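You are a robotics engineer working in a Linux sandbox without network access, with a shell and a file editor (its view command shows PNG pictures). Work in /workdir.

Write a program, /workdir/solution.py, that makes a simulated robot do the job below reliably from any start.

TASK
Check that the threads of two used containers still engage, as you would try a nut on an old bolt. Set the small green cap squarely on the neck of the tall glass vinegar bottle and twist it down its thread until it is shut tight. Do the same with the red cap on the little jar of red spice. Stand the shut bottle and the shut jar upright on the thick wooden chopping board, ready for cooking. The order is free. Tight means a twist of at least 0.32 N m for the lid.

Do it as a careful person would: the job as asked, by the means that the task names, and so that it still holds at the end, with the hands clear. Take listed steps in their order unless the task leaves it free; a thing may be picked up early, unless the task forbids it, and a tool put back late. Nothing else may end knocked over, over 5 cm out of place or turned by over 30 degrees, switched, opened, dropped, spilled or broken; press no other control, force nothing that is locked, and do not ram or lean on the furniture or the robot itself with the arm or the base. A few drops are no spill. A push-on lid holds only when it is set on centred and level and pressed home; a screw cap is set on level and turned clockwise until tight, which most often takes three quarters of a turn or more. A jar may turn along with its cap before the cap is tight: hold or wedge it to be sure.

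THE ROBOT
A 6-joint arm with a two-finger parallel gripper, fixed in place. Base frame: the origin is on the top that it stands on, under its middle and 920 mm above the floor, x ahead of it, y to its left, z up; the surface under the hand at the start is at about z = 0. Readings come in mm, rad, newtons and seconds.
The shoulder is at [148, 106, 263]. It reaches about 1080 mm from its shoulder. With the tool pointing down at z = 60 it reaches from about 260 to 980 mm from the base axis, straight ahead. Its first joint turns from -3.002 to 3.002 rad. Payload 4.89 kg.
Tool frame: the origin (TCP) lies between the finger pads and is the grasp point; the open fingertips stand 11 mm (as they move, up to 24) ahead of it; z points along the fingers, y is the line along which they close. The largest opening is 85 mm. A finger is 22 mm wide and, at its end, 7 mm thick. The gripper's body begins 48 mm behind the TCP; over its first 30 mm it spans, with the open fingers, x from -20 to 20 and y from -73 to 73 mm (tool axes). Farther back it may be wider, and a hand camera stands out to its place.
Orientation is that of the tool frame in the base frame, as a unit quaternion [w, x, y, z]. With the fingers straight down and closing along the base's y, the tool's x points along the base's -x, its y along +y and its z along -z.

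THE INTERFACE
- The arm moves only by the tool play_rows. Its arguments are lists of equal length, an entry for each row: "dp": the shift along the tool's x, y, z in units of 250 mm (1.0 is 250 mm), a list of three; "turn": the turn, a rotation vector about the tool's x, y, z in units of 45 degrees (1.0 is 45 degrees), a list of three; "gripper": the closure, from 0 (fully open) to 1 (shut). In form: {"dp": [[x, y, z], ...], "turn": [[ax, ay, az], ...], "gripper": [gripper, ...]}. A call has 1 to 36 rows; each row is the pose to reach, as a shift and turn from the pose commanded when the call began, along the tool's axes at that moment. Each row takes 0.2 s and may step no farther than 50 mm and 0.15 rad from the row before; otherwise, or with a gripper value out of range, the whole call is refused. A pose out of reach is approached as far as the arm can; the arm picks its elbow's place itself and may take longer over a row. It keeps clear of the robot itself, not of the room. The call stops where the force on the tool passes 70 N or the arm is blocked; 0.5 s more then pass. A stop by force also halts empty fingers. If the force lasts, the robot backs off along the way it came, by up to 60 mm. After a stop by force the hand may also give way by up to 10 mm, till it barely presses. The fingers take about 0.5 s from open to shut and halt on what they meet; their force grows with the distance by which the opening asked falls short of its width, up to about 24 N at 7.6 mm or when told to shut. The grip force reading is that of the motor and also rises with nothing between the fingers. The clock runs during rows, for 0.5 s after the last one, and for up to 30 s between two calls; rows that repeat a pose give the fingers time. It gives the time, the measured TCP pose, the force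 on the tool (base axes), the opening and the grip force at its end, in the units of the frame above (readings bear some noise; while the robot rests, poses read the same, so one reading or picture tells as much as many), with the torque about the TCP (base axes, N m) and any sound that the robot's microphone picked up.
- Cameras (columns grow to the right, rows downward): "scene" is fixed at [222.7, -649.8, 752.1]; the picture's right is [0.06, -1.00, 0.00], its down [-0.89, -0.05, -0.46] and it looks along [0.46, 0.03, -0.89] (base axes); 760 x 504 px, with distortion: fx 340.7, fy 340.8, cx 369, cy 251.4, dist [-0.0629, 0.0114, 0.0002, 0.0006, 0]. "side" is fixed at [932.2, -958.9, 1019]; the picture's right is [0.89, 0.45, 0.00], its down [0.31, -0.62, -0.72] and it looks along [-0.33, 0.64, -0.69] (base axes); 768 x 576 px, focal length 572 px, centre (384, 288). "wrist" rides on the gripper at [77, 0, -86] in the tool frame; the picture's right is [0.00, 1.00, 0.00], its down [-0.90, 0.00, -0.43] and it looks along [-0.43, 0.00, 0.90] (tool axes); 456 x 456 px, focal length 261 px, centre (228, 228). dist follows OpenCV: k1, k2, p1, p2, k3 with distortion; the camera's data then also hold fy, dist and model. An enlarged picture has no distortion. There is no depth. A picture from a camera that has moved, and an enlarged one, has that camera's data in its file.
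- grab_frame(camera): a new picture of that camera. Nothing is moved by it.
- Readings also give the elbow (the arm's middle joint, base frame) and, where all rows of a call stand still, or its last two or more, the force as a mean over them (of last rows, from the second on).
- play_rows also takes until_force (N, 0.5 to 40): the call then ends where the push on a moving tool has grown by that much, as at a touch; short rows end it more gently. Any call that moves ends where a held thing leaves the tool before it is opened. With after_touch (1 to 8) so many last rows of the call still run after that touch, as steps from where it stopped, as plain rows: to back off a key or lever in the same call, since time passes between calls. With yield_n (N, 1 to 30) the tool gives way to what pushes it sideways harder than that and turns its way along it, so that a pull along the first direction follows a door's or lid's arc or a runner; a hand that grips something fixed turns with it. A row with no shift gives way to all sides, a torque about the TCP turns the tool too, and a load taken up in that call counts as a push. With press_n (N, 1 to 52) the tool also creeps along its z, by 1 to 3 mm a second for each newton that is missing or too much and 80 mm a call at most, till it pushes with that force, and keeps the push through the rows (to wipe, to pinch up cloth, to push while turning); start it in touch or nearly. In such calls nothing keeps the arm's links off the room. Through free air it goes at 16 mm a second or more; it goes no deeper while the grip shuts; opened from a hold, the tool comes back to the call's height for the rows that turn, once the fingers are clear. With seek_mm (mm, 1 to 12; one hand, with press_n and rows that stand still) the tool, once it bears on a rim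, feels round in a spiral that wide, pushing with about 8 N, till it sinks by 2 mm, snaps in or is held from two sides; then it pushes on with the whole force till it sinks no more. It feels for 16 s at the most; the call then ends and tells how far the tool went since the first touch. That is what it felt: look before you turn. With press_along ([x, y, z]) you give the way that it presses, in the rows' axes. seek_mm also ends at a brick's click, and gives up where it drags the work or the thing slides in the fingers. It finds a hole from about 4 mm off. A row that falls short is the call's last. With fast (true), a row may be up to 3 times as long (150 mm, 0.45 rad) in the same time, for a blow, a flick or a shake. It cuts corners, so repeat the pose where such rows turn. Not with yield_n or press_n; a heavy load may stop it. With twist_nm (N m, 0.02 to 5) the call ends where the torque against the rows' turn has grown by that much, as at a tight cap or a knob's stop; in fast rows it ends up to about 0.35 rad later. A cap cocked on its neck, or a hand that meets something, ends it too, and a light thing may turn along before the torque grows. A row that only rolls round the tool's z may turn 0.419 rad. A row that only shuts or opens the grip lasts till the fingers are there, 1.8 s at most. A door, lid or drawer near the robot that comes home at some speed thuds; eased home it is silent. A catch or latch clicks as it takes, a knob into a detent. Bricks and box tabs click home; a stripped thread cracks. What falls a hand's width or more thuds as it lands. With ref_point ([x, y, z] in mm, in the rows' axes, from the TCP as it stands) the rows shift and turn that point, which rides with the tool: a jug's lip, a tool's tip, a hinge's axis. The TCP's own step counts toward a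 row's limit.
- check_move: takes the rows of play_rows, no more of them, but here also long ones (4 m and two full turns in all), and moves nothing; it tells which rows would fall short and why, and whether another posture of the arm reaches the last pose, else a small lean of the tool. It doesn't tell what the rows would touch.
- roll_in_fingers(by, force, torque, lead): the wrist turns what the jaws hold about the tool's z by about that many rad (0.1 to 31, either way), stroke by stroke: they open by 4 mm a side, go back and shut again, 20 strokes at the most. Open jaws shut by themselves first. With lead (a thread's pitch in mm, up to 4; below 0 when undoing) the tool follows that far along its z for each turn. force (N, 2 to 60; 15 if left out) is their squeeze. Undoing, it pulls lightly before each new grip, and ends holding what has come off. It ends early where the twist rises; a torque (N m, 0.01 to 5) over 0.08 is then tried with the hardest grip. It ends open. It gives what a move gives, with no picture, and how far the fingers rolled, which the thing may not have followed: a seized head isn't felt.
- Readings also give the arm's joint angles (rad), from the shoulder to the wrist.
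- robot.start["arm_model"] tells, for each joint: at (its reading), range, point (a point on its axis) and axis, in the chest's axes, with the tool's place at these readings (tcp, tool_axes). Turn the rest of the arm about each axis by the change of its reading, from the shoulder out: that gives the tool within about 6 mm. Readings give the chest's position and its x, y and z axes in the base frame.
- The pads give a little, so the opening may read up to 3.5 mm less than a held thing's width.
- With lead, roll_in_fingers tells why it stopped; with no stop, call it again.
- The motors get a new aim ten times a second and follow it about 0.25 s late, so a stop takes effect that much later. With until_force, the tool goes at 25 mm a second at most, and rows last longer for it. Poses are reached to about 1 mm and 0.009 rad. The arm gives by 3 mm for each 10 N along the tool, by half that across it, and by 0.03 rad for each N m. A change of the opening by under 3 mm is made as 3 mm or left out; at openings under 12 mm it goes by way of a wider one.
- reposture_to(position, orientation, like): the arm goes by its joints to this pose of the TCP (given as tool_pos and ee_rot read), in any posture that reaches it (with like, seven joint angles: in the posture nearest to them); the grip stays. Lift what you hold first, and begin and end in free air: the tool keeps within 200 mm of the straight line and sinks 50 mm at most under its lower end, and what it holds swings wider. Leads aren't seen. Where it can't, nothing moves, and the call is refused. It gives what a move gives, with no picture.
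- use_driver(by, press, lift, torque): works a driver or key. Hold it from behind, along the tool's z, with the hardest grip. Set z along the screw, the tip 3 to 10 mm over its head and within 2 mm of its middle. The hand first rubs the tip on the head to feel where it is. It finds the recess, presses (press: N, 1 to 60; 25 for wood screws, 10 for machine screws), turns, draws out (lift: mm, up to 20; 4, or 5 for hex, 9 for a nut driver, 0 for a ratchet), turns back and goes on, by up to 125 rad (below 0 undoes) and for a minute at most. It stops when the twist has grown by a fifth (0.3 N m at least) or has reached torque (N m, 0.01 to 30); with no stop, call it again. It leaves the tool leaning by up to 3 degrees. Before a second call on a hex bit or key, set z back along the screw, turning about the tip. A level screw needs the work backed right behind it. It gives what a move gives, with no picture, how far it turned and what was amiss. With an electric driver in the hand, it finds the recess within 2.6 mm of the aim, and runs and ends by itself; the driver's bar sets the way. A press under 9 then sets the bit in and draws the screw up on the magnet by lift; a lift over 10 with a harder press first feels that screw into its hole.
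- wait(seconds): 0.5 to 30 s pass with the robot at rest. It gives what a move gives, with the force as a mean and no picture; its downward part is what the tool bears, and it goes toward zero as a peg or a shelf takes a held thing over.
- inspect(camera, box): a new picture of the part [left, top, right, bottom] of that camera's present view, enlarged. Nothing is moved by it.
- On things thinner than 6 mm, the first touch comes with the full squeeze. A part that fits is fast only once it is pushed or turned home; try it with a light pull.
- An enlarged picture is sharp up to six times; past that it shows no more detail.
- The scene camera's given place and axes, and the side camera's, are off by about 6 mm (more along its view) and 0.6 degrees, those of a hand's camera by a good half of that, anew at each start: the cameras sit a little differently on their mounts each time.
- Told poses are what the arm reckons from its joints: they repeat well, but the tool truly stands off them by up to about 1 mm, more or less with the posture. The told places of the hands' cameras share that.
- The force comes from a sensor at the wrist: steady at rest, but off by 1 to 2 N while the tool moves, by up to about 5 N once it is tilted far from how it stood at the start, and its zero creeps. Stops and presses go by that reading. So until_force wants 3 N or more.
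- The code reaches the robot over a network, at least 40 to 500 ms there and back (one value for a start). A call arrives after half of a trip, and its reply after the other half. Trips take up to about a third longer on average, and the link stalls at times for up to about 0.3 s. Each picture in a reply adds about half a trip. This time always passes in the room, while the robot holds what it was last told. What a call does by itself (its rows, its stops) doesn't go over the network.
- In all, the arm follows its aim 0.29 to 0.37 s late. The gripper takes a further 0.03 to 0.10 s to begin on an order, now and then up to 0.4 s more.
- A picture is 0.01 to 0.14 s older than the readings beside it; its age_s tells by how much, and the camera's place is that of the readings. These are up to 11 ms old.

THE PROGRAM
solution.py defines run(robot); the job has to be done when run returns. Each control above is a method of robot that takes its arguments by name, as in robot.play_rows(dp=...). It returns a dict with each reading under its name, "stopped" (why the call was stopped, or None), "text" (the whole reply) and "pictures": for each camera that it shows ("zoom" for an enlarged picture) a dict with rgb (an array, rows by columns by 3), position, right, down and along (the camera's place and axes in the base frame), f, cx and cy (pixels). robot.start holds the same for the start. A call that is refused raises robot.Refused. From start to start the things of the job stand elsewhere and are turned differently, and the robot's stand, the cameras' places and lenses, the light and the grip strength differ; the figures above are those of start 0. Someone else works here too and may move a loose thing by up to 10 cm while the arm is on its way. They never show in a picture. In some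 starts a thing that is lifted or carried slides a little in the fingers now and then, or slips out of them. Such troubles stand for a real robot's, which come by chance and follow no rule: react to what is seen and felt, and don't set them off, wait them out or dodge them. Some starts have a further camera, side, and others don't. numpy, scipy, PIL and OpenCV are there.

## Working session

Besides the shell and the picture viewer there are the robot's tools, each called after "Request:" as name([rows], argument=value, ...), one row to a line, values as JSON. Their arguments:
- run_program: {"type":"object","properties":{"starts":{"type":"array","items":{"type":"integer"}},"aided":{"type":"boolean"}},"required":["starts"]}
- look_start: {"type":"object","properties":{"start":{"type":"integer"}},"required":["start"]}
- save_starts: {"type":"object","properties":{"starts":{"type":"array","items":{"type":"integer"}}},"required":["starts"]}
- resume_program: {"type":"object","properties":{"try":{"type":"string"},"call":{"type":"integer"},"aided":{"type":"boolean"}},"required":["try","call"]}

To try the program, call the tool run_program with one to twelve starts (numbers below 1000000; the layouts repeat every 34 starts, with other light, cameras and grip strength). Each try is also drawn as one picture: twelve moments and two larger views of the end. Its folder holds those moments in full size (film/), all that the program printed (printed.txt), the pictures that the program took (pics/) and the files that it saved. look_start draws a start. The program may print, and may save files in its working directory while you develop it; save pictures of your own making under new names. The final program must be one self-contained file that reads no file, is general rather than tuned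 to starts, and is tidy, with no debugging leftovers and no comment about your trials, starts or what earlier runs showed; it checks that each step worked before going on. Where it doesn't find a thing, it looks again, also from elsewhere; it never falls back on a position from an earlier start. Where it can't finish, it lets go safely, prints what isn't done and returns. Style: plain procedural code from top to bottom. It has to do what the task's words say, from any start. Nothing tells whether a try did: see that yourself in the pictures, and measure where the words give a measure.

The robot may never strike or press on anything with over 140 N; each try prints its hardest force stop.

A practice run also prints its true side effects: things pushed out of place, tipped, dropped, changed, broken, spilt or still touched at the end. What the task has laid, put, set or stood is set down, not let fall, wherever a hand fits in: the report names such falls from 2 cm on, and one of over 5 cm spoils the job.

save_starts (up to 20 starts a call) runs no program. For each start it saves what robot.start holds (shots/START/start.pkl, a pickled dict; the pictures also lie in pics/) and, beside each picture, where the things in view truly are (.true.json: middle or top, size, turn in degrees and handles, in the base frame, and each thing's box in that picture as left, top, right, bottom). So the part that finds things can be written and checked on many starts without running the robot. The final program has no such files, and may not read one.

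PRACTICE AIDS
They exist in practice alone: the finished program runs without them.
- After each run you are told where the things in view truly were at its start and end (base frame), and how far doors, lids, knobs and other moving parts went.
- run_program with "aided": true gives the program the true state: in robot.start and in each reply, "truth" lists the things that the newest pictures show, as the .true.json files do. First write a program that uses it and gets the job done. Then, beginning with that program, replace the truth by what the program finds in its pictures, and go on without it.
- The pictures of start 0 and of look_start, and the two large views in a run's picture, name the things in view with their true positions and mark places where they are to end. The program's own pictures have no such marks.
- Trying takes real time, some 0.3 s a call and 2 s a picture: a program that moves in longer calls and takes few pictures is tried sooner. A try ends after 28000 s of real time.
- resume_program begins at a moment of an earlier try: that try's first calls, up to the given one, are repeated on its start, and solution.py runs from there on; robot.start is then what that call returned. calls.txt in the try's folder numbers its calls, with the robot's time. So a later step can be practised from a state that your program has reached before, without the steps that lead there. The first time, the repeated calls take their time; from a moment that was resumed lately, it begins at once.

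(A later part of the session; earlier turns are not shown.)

```bash
cd /workdir; sed -n 760,1181p main.py
```

```text
        go(at(thing.xy, top + 14))
    else:
        set_gap(thing.width + 24)
        centre_on(thing, top + 48, yaw)
        go_exactly(at(thing.xy, top + 28))
    if not move(at(arm.p, thing.foot + thing.grip_z), step=5, until_force=6):
        raise Setback(f"the fingers met something beside the {thing.name}")
    close_on(thing)


def take_leaning(thing):
    """Grip a far thing with the hand leaning outward. A low view tells the bearing but not the
    range, so the thing is sighted from the left and from the right."""
    set_gap(FULL_GAP)
    confirm_place(thing)
    across, offsets = [], []
    for swing in (-0.3, 0.3):
        go(*leaning_pose(thing, 115, swing), hold=1)
        xy = sight(thing, 24)
        if xy is None:
            confirm_place(thing)
            raise Setback(f"the {thing.name} does not show from close by")
        across.append(measured()[1][:2, 1])
        offsets.append(across[-1] @ xy)
    thing.xy = np.linalg.solve(across, offsets)
    go(*leaning_pose(thing, 70), hold=1)
    if sight(thing, 24) is None:
        confirm_place(thing)
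        raise Setback(f"the {thing.name} does not show from close by")
    go(*leaning_pose(thing, 0), step=15)
    close_on(thing)


def held_xy():
    return (arm.p + orient(arm.yaw, arm.pitch)[:, 2] * arm.held.far_grip[2])[:2] if arm.pitch > 0.1 else arm.p[:2]


def touch_down(depth, step=2):
    """Lower what is held until it stands, at most this far."""
    if not feel([0, 0, -depth], step=step):
        raise Setback(f"the {arm.held.name} found nothing to stand on")
    arm.held.xy = held_xy()


def release():
    thing, arm.held = arm.held, None
    set_gap(thing.width + 10)
    set_gap(FULL_GAP if thing.height > CAP_HEIGHT else thing.width + 22)


def hangs_free():
    """Whether the hand bears the weight of what it holds."""
    return arm.reply["ft_force"][2] - arm.idle_force[2] < 2.5 - arm.held.weight


def carry(goal):
    """Carry what is held low over the table and stand it at the goal, still in the fingers.
    It goes in short legs, and higher if it slides down in the fingers and scrapes."""
    thing = arm.held
    thing.xy = held_xy()
    table_z = arm.p[2]
    lift, way = route(thing, goal, table_z, arm.yaw, arm.pitch) or (0, None)
    if way is None:
        raise Setback(f"there is no clear way for the {thing.name}")
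    go(arm.p + [0, 0, lift], step=5, hold=2)
    for corner in way:
        for stop in np.linspace(held_xy(), corner, int(np.linalg.norm(corner - held_xy()) / 50) + 2)[1:]:
            go(arm.p + at(stop - held_xy(), 0), step=17, hold=2)
            if not hangs_free():
                go(arm.p + [0, 0, 10], step=5, hold=2)
                if arm.p[2] > table_z + lift + 15:
                    raise Setback(f"the {thing.name} keeps sliding in the fingers")
    touch_down(arm.p[2] - table_z + 10)


def bring(vessel, goal, yaw):
    """Take a vessel to a place and hold it there, gripped anew if it has slid on the way."""
    take(vessel, yaw)
    carry(goal)
    if arm.p[2] > vessel.grip_z + 8:
        release()
        take(vessel, yaw)


def fetch(thing):
    """Move a thing to a free spot. Returns False if it cannot be taken or carried as things stand."""
    (_, yaw, pitch), free = grip_pose(thing)
    spot = spot_for(thing) if free > -5 else None
    if spot is None:
        return False
    take_leaning(thing) if pitch else take(thing, yaw)
    carry(spot)
    release()
    return True


def make_room(vessel):
    """See that a vessel and its cap are within reach of the upright hand and not crowded."""
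    needed = [vessel] if vessel.capped else [vessel, vessel.cap]
    for thing in needed + [room.bottle]:
        if thing.xy is None:
            raise Setback(f"the {thing.name} is not in sight")
    if vessel is room.jar:
        locate(room.bottle)
    for _ in range(4):
        awkward = [thing for thing in needed if is_far(thing) or elbow_room(thing) < 0]
        if not awkward:
            return
        for thing in others(awkward[0]):
            if thing.foot == 0:
                locate(thing)
        neighbours = sorted(others(awkward[0]), key=lambda t: np.linalg.norm(t.xy - awkward[0].xy) - t.height / 2)
        if not any(fetch(thing) for thing in awkward[:1] + neighbours if thing.foot == 0):
            break
    raise Setback(f"there is no room to work on the {vessel.name}")


def pinch_pose(xy, z, yaw, pitch):
    return at(xy, z) - orient(yaw, pitch) @ PINCH, yaw, pitch


def turning_spot(cap):
    """A free spot and a yaw at which the hand has room there to lie over both ways, or None."""
    for swing in (0.0, 0.4, -0.4, 0.8, -0.8):
        for spot in free_spots(cap, 480 + 110 * min(swing, 0)):
            yaw = middle_yaw(spot) + swing
            beyond = spot + np.outer(np.arange(0, 160, 20), heading(yaw))
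            if (np.linalg.norm(spot) < 700 and room.bare[cell_of(beyond)].min() > 25
                    and all(clearance(*pinch_pose(spot, 9, yaw, pitch), gap=cap.width + 22, skip=[cap])[0] > 20
                            for pitch in (0.0, -0.5, *PINCH_PITCHES))):
                return spot, yaw
    return None


def turn_over(cap, spot, yaw):
    """Take a cap to a spot and turn it over there: by two quarters from its back, by one from its edge."""
    take(cap, best_yaw(cap)[0])
    cap.foot = 0.0
    travel(at(spot, cap.grip_z + 25), yaw)
    touch_down(35)
    release()
    for _ in range(2 if cap.axis is None else 1):
        z = CAP_HEIGHT / 2 if cap.axis is None else cap.radius
        go(arm.p + [0, 0, 20])
        go(*pinch_pose(spot, z + 20, yaw, PINCH_PITCHES[0]), hold=1)
        go(*pinch_pose(spot, z, yaw, PINCH_PITCHES[0]), step=5, hold=1)
        close_on(cap)
        go(arm.p + [0, 0, 25])
        go(*pinch_pose(spot, cap.radius + 10, yaw, PINCH_PITCHES[1]), hold=1)
        touch_down(cap.radius + 10)
        cap.xy, cap.axis = spot, yaw if cap.axis is None else None
        release()
    go(arm.p + [0, 0, 40])
    go(arm.p + [0, 0, 60], pitch=0.0)


def set_upright(cap):
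    """Bring a fallen cap to lie with its opening down again."""
    for _ in range(5):
        examine(cap)
        if cap.axis is None and not shows_hollow(cap):
            cap.fallen = False
            return
        place = turning_spot(cap)
        if place:
            turn_over(cap, *place)
        elif room.bottle.foot > 0 or not fetch(room.bottle):
            break
    raise Setback(f"the {cap.name} does not come upright")


# ---------------------------------------------------------------- the steps of the job

def thread_height(vessel):
    """The height of the TCP when the cap in the fingers sits at the start of the thread."""
    return vessel.foot + vessel.height + THREAD_DROP - CAP_HEIGHT + vessel.cap.grip_z


def is_over_neck(vessel):
    """Whether the held cap has gone down over the neck. On the rim it stands 11 mm higher."""
    return held_cap_top() < vessel.foot + vessel.height + THREAD_DROP + 5


def run_down(vessel):
    """Press the held cap on and turn it until the glass turns along. If it has not sunk along the
    thread, it is turned back and lifted off again."""
    move(hold=3, press_n=vessel.screw_push)
    begin_z, begin_yaw = measured()[0][2], arm.yaw
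    move(yaw=begin_yaw - 5.2, turn=0.15, press_n=vessel.screw_push)
    vessel.capped = begin_z - measured()[0][2] > THREAD_DROP / 2 and is_over_neck(vessel)
    if not vessel.capped:
        move(yaw=begin_yaw, turn=0.15, press_n=vessel.screw_push)
    adopt_measured()
    if vessel.capped:
        vessel.xy, vessel.cap.xy = arm.p[:2], None
        release()
    go(arm.p + [0, 0, 40], step=10)


def find_neck(vessel):
    """Lower the held cap over the neck. If it stops on the rim, try a little to each side."""
    above = thread_height(vessel) + 24
    for radius, count in ((0.0, 1), (1.0, 7), (2.0, 9)):
        for offset in radius * heading(4 * np.pi * np.arange(count) / count).T:
            go_exactly(at(vessel.xy + offset, above))
            if not feel([0, 0, -48]):
                raise Setback(f"the {arm.held.name} met no neck")
            if is_over_neck(vessel):
                return
            above = arm.p[2] + 6
    raise Setback(f"the {arm.held.name} stays on the rim")


def put_cap_on(vessel):
    """Set the cap on the neck and run it down the thread."""
    cap = vessel.cap
    take(cap, best_yaw(cap)[0])
    gauge_held_cap()
    go(arm.p + [0, 0, 20], step=10)
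    thread_z = thread_height(vessel)
    for _ in range(3):
        try:
            centre_on(vessel, vessel.foot + vessel.look_z, middle_yaw(vessel.xy) + ROLL)
        except Hitch:
            if is_far(vessel) or elbow_room(vessel) < 0:
                raise
            continue
        find_neck(vessel)
        if arm.p[2] < thread_z - vessel.slack:   # the cap has slid up, and the fingertips would meet the glass
            set_gap(cap.width + 5)
            go(at(arm.p, thread_z))
            set_gap(0)
        run_down(vessel)
        if vessel.capped:
            return
    raise Setback(f"the {cap.name} does not go onto the neck")


def stray_of(vessel, yaw):
    """Lift the open hand off a vessel and see how far from the hand's axis it stands."""
    vessel.xy = axis = measured()[0][:2]
    go(at(axis, vessel.foot + vessel.height + 40), pitch=0.0, step=12)
    vessel.xy = hover_over(vessel, arm.p[2], yaw)
    return np.linalg.norm(vessel.xy - axis)


def wedge(jar):
    """Stand the jar against the front of the board, anew if it stopped short or has shifted in the fingers."""
    along = lane(jar)
    for _ in range(3):
        bring(jar, by_board(along, jar.radius + 18), room.board.angle)
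        go(arm.p + [0, 0, 2.5])
        if not feel(at(by_board(0, -34) - room.board.front, 0), force=3):
            raise Setback("the jar did not meet the board")
        touch_down(7)
        release()
        felt_at = jar.xy
        if stray_of(jar, room.board.angle - 0.27) < 3.5 and board_distance(felt_at) < jar.radius + 8:
            jar.xy = felt_at
            room.board.front = by_board(0, board_distance(jar.xy) - jar.radius)
            return
    raise Setback("the jar does not stay against the board")


def twist_with_palm(vessel, inward):
    """Press the palm on the cap, push the vessel inward and turn. Returns whether the twist was
    high again and again; a single high reading may be a corner of the glass catching."""
    cant, palm_z = PALM_CANT * at([inward[1], -inward[0]], 0), vessel.foot + vessel.height - PALM
    move(at(vessel.xy + PALM * PALM_CANT * inward, palm_z + 12), step=20, hold=2, cant=cant)
    idle_force, last_yaw = np.array(arm.reply["ft_force"]), arm.yaw - 3.0
    idle_twist = np.mean([arm.robot.wait(seconds=0.5)["moment"][2] for _ in range(4)])
    if move(arm.p - [0, 0, 18], step=2, until_force=5, cant=cant) or arm.p[2] > palm_z + THREAD_DROP + 3:
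        raise Setback(f"the cap of the {vessel.name} is not at the height of a screwed-on cap")

    twists, stops = [], 0
    for _ in range(70):
        force = np.array(arm.reply["ft_force"]) - idle_force
        bearing = force[2] > PALM_PUSH - 6
        sideways = inward * (WEDGE_PUSH + force[:2] @ inward) * bearing / 6 if vessel.wedged else force[:2] / 10
        shift = at(np.clip(sideways, -1, 1), -np.clip((PALM_PUSH - force[2]) / 3.2, -3, 6))
        if not move(arm.p + shift, arm.yaw - 0.08 * bearing, 0.0, turn=0.04, step=3, cant=cant):
            stops += 1
        elif bearing:
            twists.append(arm.reply["moment"][2] - idle_twist)
        high = np.flatnonzero(np.array(twists) > TIGHT)
        if len(high) >= 3 and high[-1] - high[0] >= (8 if vessel.wedged else 2):
            return True
        if stops > 4 or arm.yaw < last_yaw:
            break
    return False


def wants_twist(vessel):
    return not vessel.tight and vessel.twists < TWISTS


def tighten(vessel):
    """Give the last twist. What is read at the wrist counts only if the vessel has stayed under the palm."""
    if vessel.wedged:
        wedge(vessel)
    else:
        set_gap(FULL_GAP)
        vessel.xy = hover_over(vessel, vessel.foot + vessel.height + 40, middle_yaw(vessel.xy) + 1.5)
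    high_twist = twist_with_palm(vessel, -heading(room.board.angle + np.pi / 2) * vessel.wedged)
    vessel.twists += 1
    vessel.tight = stray_of(vessel, arm.yaw) < 13 and high_twist
    if wants_twist(vessel):
        raise Hitch(f"the cap of the {vessel.name} is not tight yet")


def stand_on_board(vessel):
    """Carry a vessel to the front of the board and lift it over the edge, higher if it has slid
    down in the fingers and catches there."""
    along = lane(vessel)
    before, spot = by_board(along, vessel.radius + 12), by_board(along, -vessel.radius - 22)
    bring(vessel, before, room.board.angle - np.pi / 2)
    table_z = arm.p[2]
    for lift in (HOVER + 8, HOVER + 28):
        go(at(arm.p, table_z + BOARD_TOP + lift), step=14)
        if move(at(spot, arm.p[2]), step=5, until_force=4):
            break
    else:
        go(at(before, arm.p[2]), step=5)
        raise Setback(f"the {vessel.name} met something over the board")
    touch_down(lift + 12)
    if arm.p[2] < table_z + BOARD_TOP - 20:
        raise Setback(f"the {vessel.name} is not on the board")
    vessel.foot = BOARD_TOP
    release()


def feel_for_cap(vessel):
    """A cap that was lost over its vessel may have fallen onto the neck. If it sits on the thread
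    it is run down, and if it lies askew it is taken off."""
    cap, top, yaw = vessel.cap, vessel.foot + vessel.height, middle_yaw(vessel.xy) + ROLL
    travel(at(vessel.xy, top + FINGERTIP + 35), yaw)
    set_gap(0)
    if not feel([0, 0, -36]):
        return
    vessel.capped = arm.p[2] - FINGERTIP < top + THREAD_DROP + 3
    go(arm.p + [0, 0, 15])
    set_gap(FULL_GAP)
    if vessel.capped:
        centre_on(vessel, top + 40, yaw)
    go(at(vessel.xy, thread_height(vessel)), step=10, hold=1)
    close_on(cap)
    if vessel.capped:
        run_down(vessel)


def let_go():
    """Free the hand: glass is stood down where it is, a cap is laid on a free spot."""
    thing = arm.held
    if thing and (arm.reply["finger_gap"] < CAP_HEIGHT - 7 or "left the tool" in arm.reply["text"]):
        arm.held, thing.fallen = None, thing.height == CAP_HEIGHT
        set_gap(FULL_GAP)
        for vessel in (room.jar, room.bottle):
            if (vessel.cap is thing and vessel.xy is not None and arm.p[2] > vessel.height
                    and np.linalg.norm(vessel.xy - arm.p[:2]) < 100):
                feel_for_cap(vessel)
    if arm.held and thing.height > CAP_HEIGHT:
        feel([0, 0, -BOARD_TOP - 4 * HOVER])
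        release()
    elif arm.held:
        rise()
        if room.jar.xy is None or room.bottle.xy is None:
            survey()
        thing.xy, thing.foot = next(iter(free_spots(thing, 400)), thing.xy), 0.0
        travel(at(thing.xy, TRAVEL_Z - 60), best_yaw(thing)[0])
        touch_down(TRAVEL_Z - 70, step=5)
        release()
    rise()


def is_done(vessel):
    return not wants_twist(vessel) and vessel.xy is not None and vessel.foot == BOARD_TOP


def finish(vessel):
    if not is_done(vessel):
        if vessel.cap.fallen and not vessel.capped:
            examine(vessel.cap)
        make_room(vessel)
        if not vessel.capped:
            if vessel.cap.fallen:
                set_upright(vessel.cap)
            put_cap_on(vessel)
        if wants_twist(vessel):
            tighten(vessel)
        stand_on_board(vessel)
    locate(vessel)
    if not is_done(vessel):
        raise Setback(f"the {vessel.name} does not stand on the board")


def run(robot):
    arm.robot, arm.reply, arm.held = robot, robot.start, None
    arm.closure, arm.surveys, arm.camera_place = 0.0, 0, np.array(CAMERA_PLACE)
    adopt_measured()
    describe_things()

    lost = True
    for vessel in (room.jar, room.bottle, room.jar):
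        for _ in range(ATTEMPTS):
            try:
                if lost:
                    let_go()
                    survey()
                    study_board()
                    lost = False
                finish(vessel)
                break
            except (Setback, robot.Refused) as trouble:
                print(f"Trying again: {trouble}")
                lost = arm.held is not None or not isinstance(trouble, Hitch)
    try:
        let_go()
    except (Setback, robot.Refused) as trouble:
        print(f"Could not clear the hand: {trouble}")
    for vessel in (room.jar, room.bottle):
        print(f"The {vessel.name} is {'shut tight' if vessel.tight else 'NOT known to be shut tight'}"
              f" and {'stands' if is_done(vessel) else 'does NOT stand'} on the board.")
```

```bash
cd /workdir; ls runs | tail -30; d=runs/052_start155; ls $d $d/pics | head -100; sed -n 125,160p $d/calls.txt | cut -c1-260; cat $d/printed.txt
```

```text
050_start11
050_start15
050_start16
050_start20
050_start27
050_start32
051_start136
051_start137
051_start138
051_start139
051_start140
051_start141
051_start142
051_start143
051_start144
051_start145
051_start146
051_start147
052_start148
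052_start149
052_start150
052_start151
052_start152
052_start153
052_start154
052_start155
052_start156
052_start157
052_start158
052_start159
runs/052_start155:
calls.txt
film
film.png
pics
printed.txt
solution.py

runs/052_start155/pics:
000_scene.json
000_scene.png
000_side.json
000_side.png
000_wrist.json
000_wrist.png
003_wrist.json
003_wrist.png
006_wrist.json
006_wrist.png
008_wrist.json
008_wrist.png
011_wrist.json
011_wrist.png
013_wrist.json
013_wrist.png
016_wrist.json
016_wrist.png
018_wrist.json
018_wrist.png
021_wrist.json
021_wrist.png
023_zoom.json
023_zoom.png
028_zoom.json
028_zoom.png
030_zoom.json
030_zoom.png
036_zoom.json
036_zoom.png
046_zoom.json
046_zoom.png
051_zoom.json
051_zoom.png
054_zoom.json
054_zoom.png
060_zoom.json
060_zoom.png
068_zoom.json
068_zoom.png
073_zoom.json
073_zoom.png
086_zoom.json
086_zoom.png
112_zoom.json
112_zoom.png
155_zoom.json
155_zoom.png
161_zoom.json
161_zoom.png
176_wrist.json
176_wrist.png
178_wrist.json
178_wrist.png
180_wrist.json
180_wrist.png
182_wrist.json
182_wrist.png
184_wrist.json
184_wrist.png
187_wrist.json
187_wrist.png
189_wrist.json
189_wrist.png
191_wrist.json
191_wrist.png
194_zoom.json
194_zoom.png
197_zoom.json
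197_zoom.png
199_zoom.json
199_zoom.png
203_zoom.json
203_zoom.png
205_zoom.json
205_zoom.png
208_zoom.json
208_zoom.png
210_zoom.json
210_zoom.png
214_zoom.json
214_zoom.png
219_zoom.json
219_zoom.png
222_zoom.json
222_zoom.png
224_zoom.json
224_zoom.png
228_zoom.json
228_zoom.png
231_zoom.json
125 209.8 s play_rows
126 211.1 s play_rows
127 211.4 s inspect
128 212.8 s play_rows
129 214.0 s play_rows
130 215.7 s play_rows
131 217.1 s play_rows
132 217.4 s inspect
133 218.8 s play_rows
134 221.7 s play_rows
135 223.1 s play_rows
136 225.1 s play_rows
137 227.2 s play_rows
138 229.0 s play_rows
139 232.2 s play_rows
140 234.2 s play_rows
141 235.9 s play_rows
142 237.8 s play_rows
143 239.0 s play_rows
144 240.9 s play_rows
145 241.3 s grab_frame
146 244.6 s play_rows
147 244.9 s grab_frame
148 247.6 s play_rows
149 247.9 s grab_frame
150 250.4 s play_rows
151 250.7 s grab_frame
152 253.3 s play_rows
153 253.6 s grab_frame
154 255.9 s play_rows
155 256.2 s grab_frame
156 258.7 s play_rows
157 259.0 s grab_frame
158 263.9 s play_rows
159 264.3 s grab_frame
160 268.8 s play_rows
Trying again: the spice jar slipped out of the fingers
Trying again: the spice jar has been moved
Trying again: the spice jar does not show from close by
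Trying again: the spice jar has been moved
Trying again: the spice jar does not show from close by
Trying again: the spice jar has been moved
Trying again: the spice jar is not in sight
Trying again: the spice jar has been moved
Trying again: there is no free place on the board
Trying again: there is no free place on the board
Trying again: there is no free place on the board
Trying again: there is no free place on the board
Trying again: there is no free place on the board
Trying again: there is no free place on the board
Trying again: there is no free place on the board
Trying again: there is no free place on the board
The spice jar is shut tight and does NOT stand on the board.
The vinegar bottle is shut tight and stands on the board.
```

```bash
cd /workdir; cat devtail.py; cat mk mke; cat exp5.py
```

```text
# ======== DEV
import functools, pickle, time
np.set_printoptions(precision=1, suppress=True, linewidth=220)
DEV = SimpleNamespace(T={}, log=open('log.txt','w'), pics=[], t0=time.time())
def L(*a): print('%4d' % (time.time() - DEV.t0), *a, file=DEV.log, flush=True)
def _upd(r):
    for t in r.get('truth', []):
        n = t['name']
        if n == 'lid': n = 'red cap' if max(t['size']) > 35 else 'green cap'
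        DEV.T[n] = t
class _Abort(Exception): pass
DEV.limit = 900
class _Spy:
    def __init__(s, robot): s.r = robot; s.start = robot.start; s.Refused = robot.Refused; s.n = 0; _upd(robot.start)
    def __getattr__(s, k):
        f = getattr(s.r, k)
        def g(**kw):
            r = f(**kw); s.n += 1; _upd(r)
            if k == 'wait': L('   wait', r['ft_force'], r['moment'])
            if r.get('time_s', 0) > DEV.limit: L('DEV ABORT'); raise _Abort()
            if r.get('stopped') and 'as much as was asked' not in r['stopped'] or 'sound' in r.get('text','').lower(): L('   !!', s.n, r['text'][:260].replace('\n',' | '))
            return r
        return g
def _state(v):
    j, l = DEV.T.get(v.name), DEV.T.get(getattr(v, 'cap', v).name)
    if not j or not l: return ''
    s = 'true %s t%d' % (j['centre'], j['tilt'])
    if l is not j: s += ' cap %s t%d turned %d' % (l['centre'], l['tilt'], (getattr(v, 'rel0', 0) - l['yaw'] + j['yaw']) % 360)
    return s
def _wrap(name, after):
    f = globals()[name]
    @functools.wraps(f)
    def g(*a, **k):
        try: r = f(*a, **k)
        except Setback as e:
            L(arm.robot.n, name, 'SETBACK', type(e).__name__, e); raise
        s = after(r, *a, **k)
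        if s is not None: L(arm.robot.n, name, s)
        return r
    globals()[name] = g
def _err(t): return '%s %s%s' % (t.name[:5], t.xy, '' if t.xy is None or t.name not in DEV.T else ' e%s' % (t.xy - DEV.T[t.name]['centre'][:2]))
def _fit(r, picture, tint, outline, foot, xy, reach):
    if r[1] < 0.85: DEV.pics.append((picture, '', outline, foot, xy, reach, r, dict(DEV.T)))
    return 'reach %d share %.2f shift %s' % (reach, r[1], r[0] - xy) if r[1] < 0.85 else None
def _likely(r, pictures, masks, z, kernel):
    if not any(p is pictures for p in DEV.surv): DEV.surv.append(pictures)
DEV.surv = []
_wrap('likely_places', _likely)
_wrap('survey', lambda r: ' | '.join(_err(t) + ' +%d' % len(t.guesses) for t in room.things))
_wrap('study_board', lambda r: '%s %.3f clutter %d true %s' % (room.board.front, room.board.angle, len(room.clutter), DEV.T.get('chopping board', {}).get('centre')))
_wrap('fit_outline', _fit)
_wrap('hover_over', lambda r, t, z, yaw: None)
_wrap('locate', lambda r, t, *a: None)
_wrap('centre_on', lambda r, t, z, yaw: '%s cam %s' % (_err(t), arm.camera_place[:2]))
_wrap('run_down', lambda r, v: '%s %s' % (v.capped, _state(v)))
_wrap('stray_of', lambda r, v, y: '%.1f %s' % (r, _err(v)))
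_wrap('feel_for_cap', lambda r, v: '%s %s' % (v.capped, _state(v)))
_wrap('hangs_free', lambda r: '%s p %s dF %s M %s %s' % (r, measured()[0], arm.reply['ft_force'] - arm.idle_force, arm.reply['moment'], _state(arm.held)[:32]))
_wrap('take_leaning', lambda r, t: _err(t))
_wrap('release', lambda r: ' '.join('%s %s t%d' % (n[:3], t['centre'], t['tilt']) for n, t in DEV.T.items() if n[:3] in ('red', 'gre', 'spi', 'vin') and np.linalg.norm(np.array(t['centre'][:2]) - arm.p[:2]) < 60))
_wrap('close_on', lambda r, t: '%s gap %.1f f %.1f p %s %s' % (t.name, arm.reply['finger_gap'], arm.reply['grip_force'], measured()[0], _state(t)))
_wrap('feel', lambda r, *a, **k: '%s %s F %s' % (r, measured()[0], arm.reply['ft_force']))
_wrap('route', lambda r, *a: r and str(r))
for _n in ('put_cap_on', 'tighten', 'stand_on_board', 'fetch', 'wedge'): _wrap(_n, lambda r, v: _state(v) + ' t=%d' % arm.reply['time_s'])
def _mv(r, *a, **k):
    if 'press_n' in k and 'yaw' not in k:
        v = min((room.jar, room.bottle), key=lambda t: 1e9 if t.xy is None else np.linalg.norm(t.xy - arm.p[:2]))
        if v.name in DEV.T and v.cap.name in DEV.T: v.rel0 = DEV.T[v.cap.name]['yaw'] - DEV.T[v.name]['yaw']
    if k.get('turn') == 0.04 or 'press_n' in k:
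        v = min((room.jar, room.bottle), key=lambda t: 1e9 if t.xy is None else np.linalg.norm(t.xy - arm.p[:2]))
        return '  %s yaw %.2f F %s Mz %.2f %s' % (measured()[0], arm.yaw, arm.reply['ft_force'], arm.reply['moment'][2], _state(v)[-19:])
_wrap('move', _mv)
_run = run
def run(robot):
    try: _run(_Spy(robot))
    except _Abort: print('DEV ABORT')
    finally: pickle.dump((DEV.pics[:40], DEV.surv[-3:], DEV.T), open('data.pkl', 'wb'))
def cheat(robot):
    robot = _Spy(robot)
    arm.robot, arm.reply, arm.held = robot, robot.start, None
    arm.closure, arm.surveys, arm.camera_place = 0.0, 0, np.array(CAMERA_PLACE)
    adopt_measured(); describe_things(); DEV.limit = 1e9
    survey()
_wrap('examine', lambda r, c: '%s axis %s true %s' % (_err(c), c.axis, {k: DEV.T[c.name][k] for k in ('centre', 'tilt', 'yaw')}))
_wrap('patch_of', lambda r, c, reach: '%s true %s' % (r, DEV.T.get(c.name, {}).get('centre')))
_wrap('shows_hollow', lambda r, c: '%s tilt %d' % (r, DEV.T[c.name]['tilt']))
_wrap('turning_spot', lambda r, c: str(r))
def _top(r):
    c = arm.held; t = DEV.T.get(c.name)
    return '%s est %.1f true %.1f tilt %d err0 %.1f tcp %s dxy %s' % (c.name, r, t['centre'][2] + 9, t['tilt'], c.camera_place[2] + 86, measured()[0], np.array(t['centre'][:2]) - measured()[0][:2])
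_wrap('held_cap_top', _top)
#!/bin/bash
cd /workdir; cat main.py devtail.py > solution.py; python -c "import solution"
#!/bin/bash
cd /workdir; cat main.py devtail.py $1 > solution.py; python -c "import solution"

FAULT = SimpleNamespace(done=False, when=None)
_move = move
def move(*a, **k):
    r = _move(*a, **k)
    if not FAULT.done and arm.held and FAULT.when and FAULT.when():
        FAULT.done = True
        L('FAULT drop', arm.held.name, arm.p)
        z = [[0, 0, 0]]
        arm.robot.play_rows(dp=[[0.03, 0.02, 0], [0.06, 0.04, 0]] if FAULT.kick else z * 2, turn=z * 2, gripper=[1 - (arm.held.width + 14) / 85] * 2)
        arm.robot.wait(seconds=1.0)
        arm.reply = arm.robot.play_rows(dp=z, turn=z, gripper=[1]); adopt_measured()
        arm.reply['text'] += ' left the tool'
        raise Setback(f"the {arm.held.name} slipped out of the fingers")
    return r

def near(t, d): return t.xy is not None and np.linalg.norm(arm.p[:2] - t.xy) < d
def shift_after(name, thing, d, cond=lambda *a: True):
    f = globals()[name]; st = []
    def g(*a, **k):
        r = f(*a, **k)
        if not st and cond(*a):
            st.append(1); thing().xy = thing().xy + d; L('FAULT shift', thing().name, d)
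        return r
    globals()[name] = g

_run2 = run
def run(robot):
    T = {t['name']: t for t in robot.start['truth']}
    x, y = T['spice jar']['centre'][:2]
    cases = {(573, -82): 'red_travel', (667, 4): 'red_over', (675, 52): 'green_travel', (425, -10): 'green_over', (515, 127): 'bottle_lean',
             (636, -157): 'jar_high', (824, -2): 'bottle_high', (693, -9): 'jar_board', (617, 103): 'red_over_kick', (844, 12): 'green_over_kick', (678, 54): 'shift1', (635, -75): 'shift2'}
    case = cases[min(cases, key=lambda k: abs(k[0] - x) + abs(k[1] - y))]; L('CASE', case)
    red = lambda: arm.held is room.things[0]; green = lambda: arm.held is room.things[1]
    FAULT.kick = 'kick' in case or 'travel' in case
    FAULT.when = {'red_travel': lambda: red() and arm.p[2] > 330, 'red_over': lambda: red() and near(room.jar, 5) and arm.p[2] < 180,
        'green_travel': lambda: green() and arm.p[2] > 330, 'green_over': lambda: green() and near(room.bottle, 5) and arm.p[2] < 300,
        'bottle_lean': lambda: arm.held is room.bottle and arm.pitch > .1 and arm.p[0] < 950, 'jar_high': lambda: arm.held is room.jar and arm.p[2] > 120,
        'bottle_high': lambda: arm.held is room.bottle and arm.p[2] > 278, 'jar_board': lambda: arm.held is room.jar and arm.p[2] > 120 and board_distance(arm.p[:2]) < 0}.get(case.replace('_kick', ''))
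    if case == 'shift1':
        shift_after('study_board', lambda: room.things[0], np.array([70., 60]))
        shift_after('confirm_place', lambda: room.jar, np.array([-60., 60]), lambda t, *a: t is room.jar)
        shift_after('stand_on_board', lambda: room.things[1], np.array([-80., 50]))
    if case == 'shift2':
        shift_after('confirm_place', lambda: room.things[0], np.array([-60., 60]), lambda t, *a: t is room.things[0])
        shift_after('locate', lambda: room.bottle, np.array([40., -80]), lambda t, *a: t is room.bottle)
        shift_after('put_cap_on', lambda: room.bottle, np.array([-70., 50]), lambda v: v is room.bottle)
    _run2(robot)
```

View /workdir/runs/052_start155/film.png

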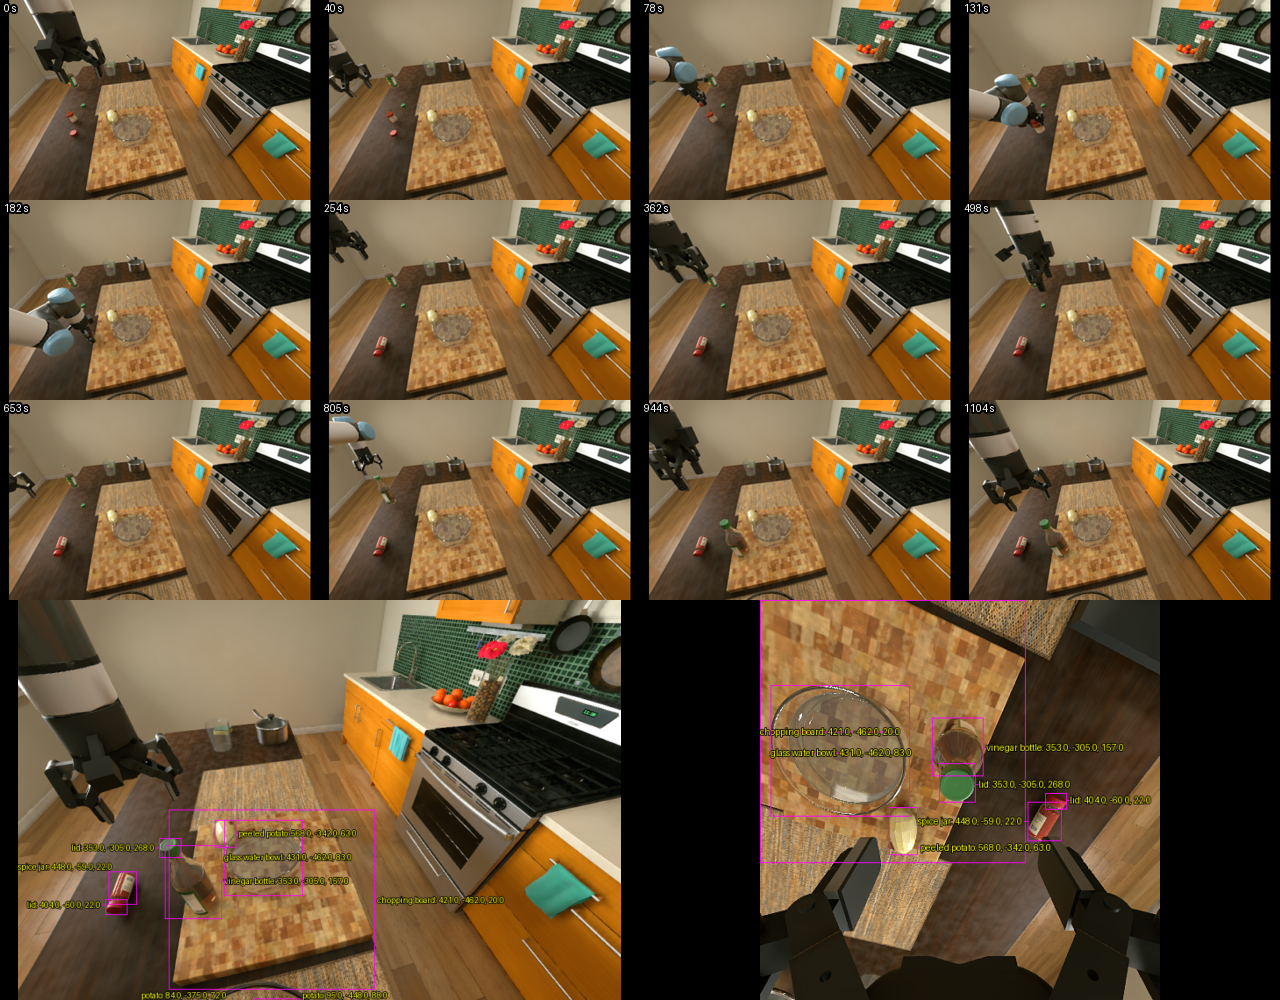

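```bash
cd /workdir; ls runs/052_start155/pics | grep png | tr '\n' ' '; echo; ls runs/046_start134/pics | grep png | tr '\n' ' '; cat mont.py; cat sheet.py
```

```text
000_scene.png 000_side.png 000_wrist.png 003_wrist.png 006_wrist.png 008_wrist.png 011_wrist.png 013_wrist.png 016_wrist.png 018_wrist.png 021_wrist.png 023_zoom.png 028_zoom.png 030_zoom.png 036_zoom.png 046_zoom.png 051_zoom.png 054_zoom.png 060_zoom.png 068_zoom.png 073_zoom.png 086_zoom.png 112_zoom.png 155_zoom.png 161_zoom.png 176_wrist.png 178_wrist.png 180_wrist.png 182_wrist.png 184_wrist.png 187_wrist.png 189_wrist.png 191_wrist.png 194_zoom.png 197_zoom.png 199_zoom.png 203_zoom.png 205_zoom.png 208_zoom.png 210_zoom.png 214_zoom.png 219_zoom.png 222_zoom.png 224_zoom.png 228_zoom.png 231_zoom.png 233_zoom.png 237_zoom.png 241_zoom.png 245_wrist.png 248_wrist.png 250_wrist.png 252_wrist.png 254_wrist.png 256_wrist.png 258_wrist.png 261_wrist.png 263_zoom.png 266_zoom.png 268_zoom.png 271_zoom.png 275_zoom.png 277_zoom.png 280_zoom.png 283_zoom.png 286_zoom.png 288_zoom.png 291_zoom.png 297_zoom.png 300_zoom.png 302_zoom.png 305_zoom.png 309_zoom.png 314_wrist.png 316_wrist.png 318_wrist.png 320_wrist.png 322_wrist.png 324_wrist.png 326_wrist.png 329_wrist.png 331_zoom.png 334_zoom.png 336_zoom.png 339_zoom.png 345_zoom.png 348_zoom.png 350_zoom.png 353_zoom.png 356_zoom.png 358_zoom.png 360_zoom.png 364_zoom.png 366_zoom.png 369_zoom.png 373_wrist.png 375_wrist.png 377_wrist.png 380_wrist.png 382_wrist.png 384_wrist.png 386_wrist.png 388_wrist.png 390_zoom.png 393_zoom.png 395_zoom.png 399_zoom.png 402_zoom.png 404_zoom.png 406_zoom.png 409_zoom.png 411_zoom.png 414_zoom.png 416_zoom.png 419_zoom.png 422_zoom.png 424_zoom.png 426_zoom.png 428_zoom.png 446_zoom.png 448_zoom.png 453_zoom.png 455_zoom.png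 463_zoom.png 468_zoom.png 470_zoom.png 475_zoom.png 480_zoom.png 484_zoom.png 495_zoom.png 517_zoom.png 523_zoom.png 550_zoom.png 552_zoom.png 555_wrist.png 557_wrist.png 559_wrist.png 561_wrist.png 563_wrist.png 566_wrist.png 569_wrist.png 571_wrist.png 573_zoom.png 576_wrist.png 578_wrist.png 580_wrist.png 582_wrist.png 584_wrist.png 586_wrist.png 588_wrist.png 590_wrist.png 592_zoom.png 596_wrist.png 598_wrist.png 600_wrist.png 602_wrist.png 604_wrist.png 606_wrist.png 608_wrist.png 610_wrist.png 612_zoom.png 615_wrist.png 617_wrist.png 619_wrist.png 621_wrist.png 623_wrist.png 625_wrist.png 628_wrist.png 630_wrist.png 632_zoom.png 635_wrist.png 637_wrist.png 639_wrist.png 641_wrist.png 643_wrist.png 645_wrist.png 647_wrist.png 649_wrist.png 651_zoom.png 654_wrist.png 656_wrist.png 659_wrist.png 661_wrist.png 663_wrist.png 665_wrist.png 667_wrist.png 669_wrist.png 671_zoom.png 674_wrist.png 676_wrist.png 678_wrist.png 680_wrist.png 682_wrist.png 684_wrist.png 686_wrist.png 688_wrist.png 690_zoom.png 
000_scene.png 000_side.png 000_wrist.png 003_wrist.png 006_wrist.png 009_wrist.png 011_wrist.png 013_wrist.png 016_wrist.png 018_wrist.png 021_wrist.png 025_zoom.png 030_zoom.png 032_zoom.png 038_zoom.png 041_zoom.png 050_zoom.png 056_zoom.png 058_zoom.png 064_zoom.png 072_zoom.png 077_zoom.png 089_zoom.png 114_zoom.png 149_zoom.png 155_zoom.png 173_wrist.png 175_wrist.png 177_wrist.png 179_wrist.png 182_wrist.png 184_wrist.png 186_wrist.png 189_wrist.png 192_zoom.png 197_zoom.png 199_zoom.png 202_zoom.png 205_zoom.png 210_wrist.png 212_wrist.png 214_wrist.png 216_wrist.png 218_wrist.png 221_wrist.png 223_wrist.png 225_wrist.png 228_zoom.png 233_zoom.png 235_zoom.png 238_zoom.png 241_zoom.png 246_wrist.png 248_wrist.png 250_wrist.png 252_wrist.png 254_wrist.png 257_wrist.png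 259_wrist.png 261_wrist.png 264_zoom.png 269_zoom.png 271_zoom.png 274_zoom.png 277_zoom.png 282_wrist.png 284_wrist.png 286_wrist.png 288_wrist.png 290_wrist.png 292_wrist.png 294_wrist.png 297_wrist.png 300_zoom.png 304_zoom.png 306_zoom.png 309_zoom.png 313_zoom.png 317_wrist.png 319_wrist.png 321_wrist.png 323_wrist.png 325_wrist.png 327_wrist.png 330_wrist.png 332_wrist.png 335_zoom.png 339_zoom.png 341_zoom.png 345_zoom.png 348_zoom.png 352_wrist.png 354_wrist.png 356_wrist.png 358_wrist.png 360_wrist.png 362_wrist.png 365_wrist.png 367_wrist.png 370_zoom.png 374_zoom.png 376_zoom.png 379_zoom.png 383_zoom.png 387_wrist.png 389_wrist.png 391_wrist.png 393_wrist.png 395_wrist.png 397_wrist.png 399_wrist.png 402_wrist.png 405_zoom.png 409_zoom.png 411_zoom.png 414_zoom.png 417_zoom.png 422_wrist.png 424_wrist.png 426_wrist.png 428_wrist.png 430_wrist.png 432_wrist.png 434_wrist.png 436_wrist.png 439_zoom.png 441_zoom.png 447_zoom.png 449_zoom.png 457_zoom.png 461_zoom.png 463_zoom.png 468_zoom.png 473_zoom.png 477_zoom.png 487_zoom.png 509_zoom.png 515_zoom.png 543_zoom.png 545_zoom.png 548_wrist.png 550_wrist.png 552_wrist.png 554_wrist.png 556_wrist.png 559_wrist.png 561_wrist.png 564_wrist.png 566_zoom.png 570_wrist.png 572_wrist.png 575_wrist.png 577_wrist.png 579_wrist.png 581_wrist.png 583_wrist.png 585_wrist.png 587_zoom.png 590_wrist.png 592_wrist.png 594_wrist.png 596_wrist.png 599_wrist.png 601_wrist.png 603_wrist.png 605_wrist.png 607_zoom.png 610_wrist.png 612_wrist.png 614_wrist.png 616_wrist.png 618_wrist.png 620_wrist.png 622_wrist.png 624_wrist.png 627_zoom.png 630_wrist.png 632_wrist.png 634_wrist.png 636_wrist.png 638_wrist.png 640_wrist.png 642_wrist.png 644_wrist.png 646_zoom.png 649_wrist.png 651_wrist.png 653_wrist.png 655_wrist.png 658_wrist.png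 660_wrist.png 662_wrist.png 664_wrist.png 666_zoom.png 669_wrist.png 671_wrist.png 673_wrist.png 675_wrist.png 677_wrist.png 679_wrist.png 681_wrist.png 683_wrist.png 685_zoom.png import cv2,glob,numpy as np,sys
d=sorted(glob.glob('runs/*'))[-1] if len(sys.argv)<2 or sys.argv[1]=='-' else sys.argv[1]
pat=sys.argv[2] if len(sys.argv)>2 else '*'
sz=int(sys.argv[3]) if len(sys.argv)>3 else 456
fs=sorted(f for f in glob.glob(f'{d}/pics/{pat}.png') if '000_' not in f)
ims=[]
for f in fs:
    i=cv2.imread(f); s=sz/max(i.shape[:2]); i=cv2.resize(i,None,fx=s,fy=s,interpolation=cv2.INTER_AREA); o=np.zeros((sz,sz,3),np.uint8); o[:i.shape[0],:i.shape[1]]=i[:sz,:sz]
    cv2.putText(o,f.split('/')[-1][:-4],(3,14),0,0.45,(0,255,255),1); ims.append(o)
n=min(len(ims),max(1,1400//sz))
while len(ims)%n: ims.append(ims[0]*0)
cv2.imwrite('v/a.jpg',np.vstack([np.hstack(ims[i:i+n]) for i in range(0,len(ims),n)]))
import sys,glob,os
from PIL import Image, ImageDraw
run=sys.argv[1]; a,b=int(sys.argv[2]),int(sys.argv[3])
fs=[f for f in sorted(glob.glob(f'runs/{run}/pics/*_zoom.png')) if a<=int(os.path.basename(f)[:3])<=b]
n=len(fs); W=5; S=300
o=Image.new('RGB',(S*min(n,W),S*((n+W-1)//W)))
for i,f in enumerate(fs):
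    m=Image.open(f).resize((S,S)); ImageDraw.Draw(m).text((4,4),os.path.basename(f),fill='yellow'); o.paste(m,(S*(i%W),S*(i//W)))
o.save('sheet.png'); print(n)
```

```bash
cd /workdir; python sheet.py 052_start155 190 242; cp sheet.png v/s155.png; python sheet.py 046_start134 190 280; cp sheet.png v/s134.png
```

```text
16
15
```

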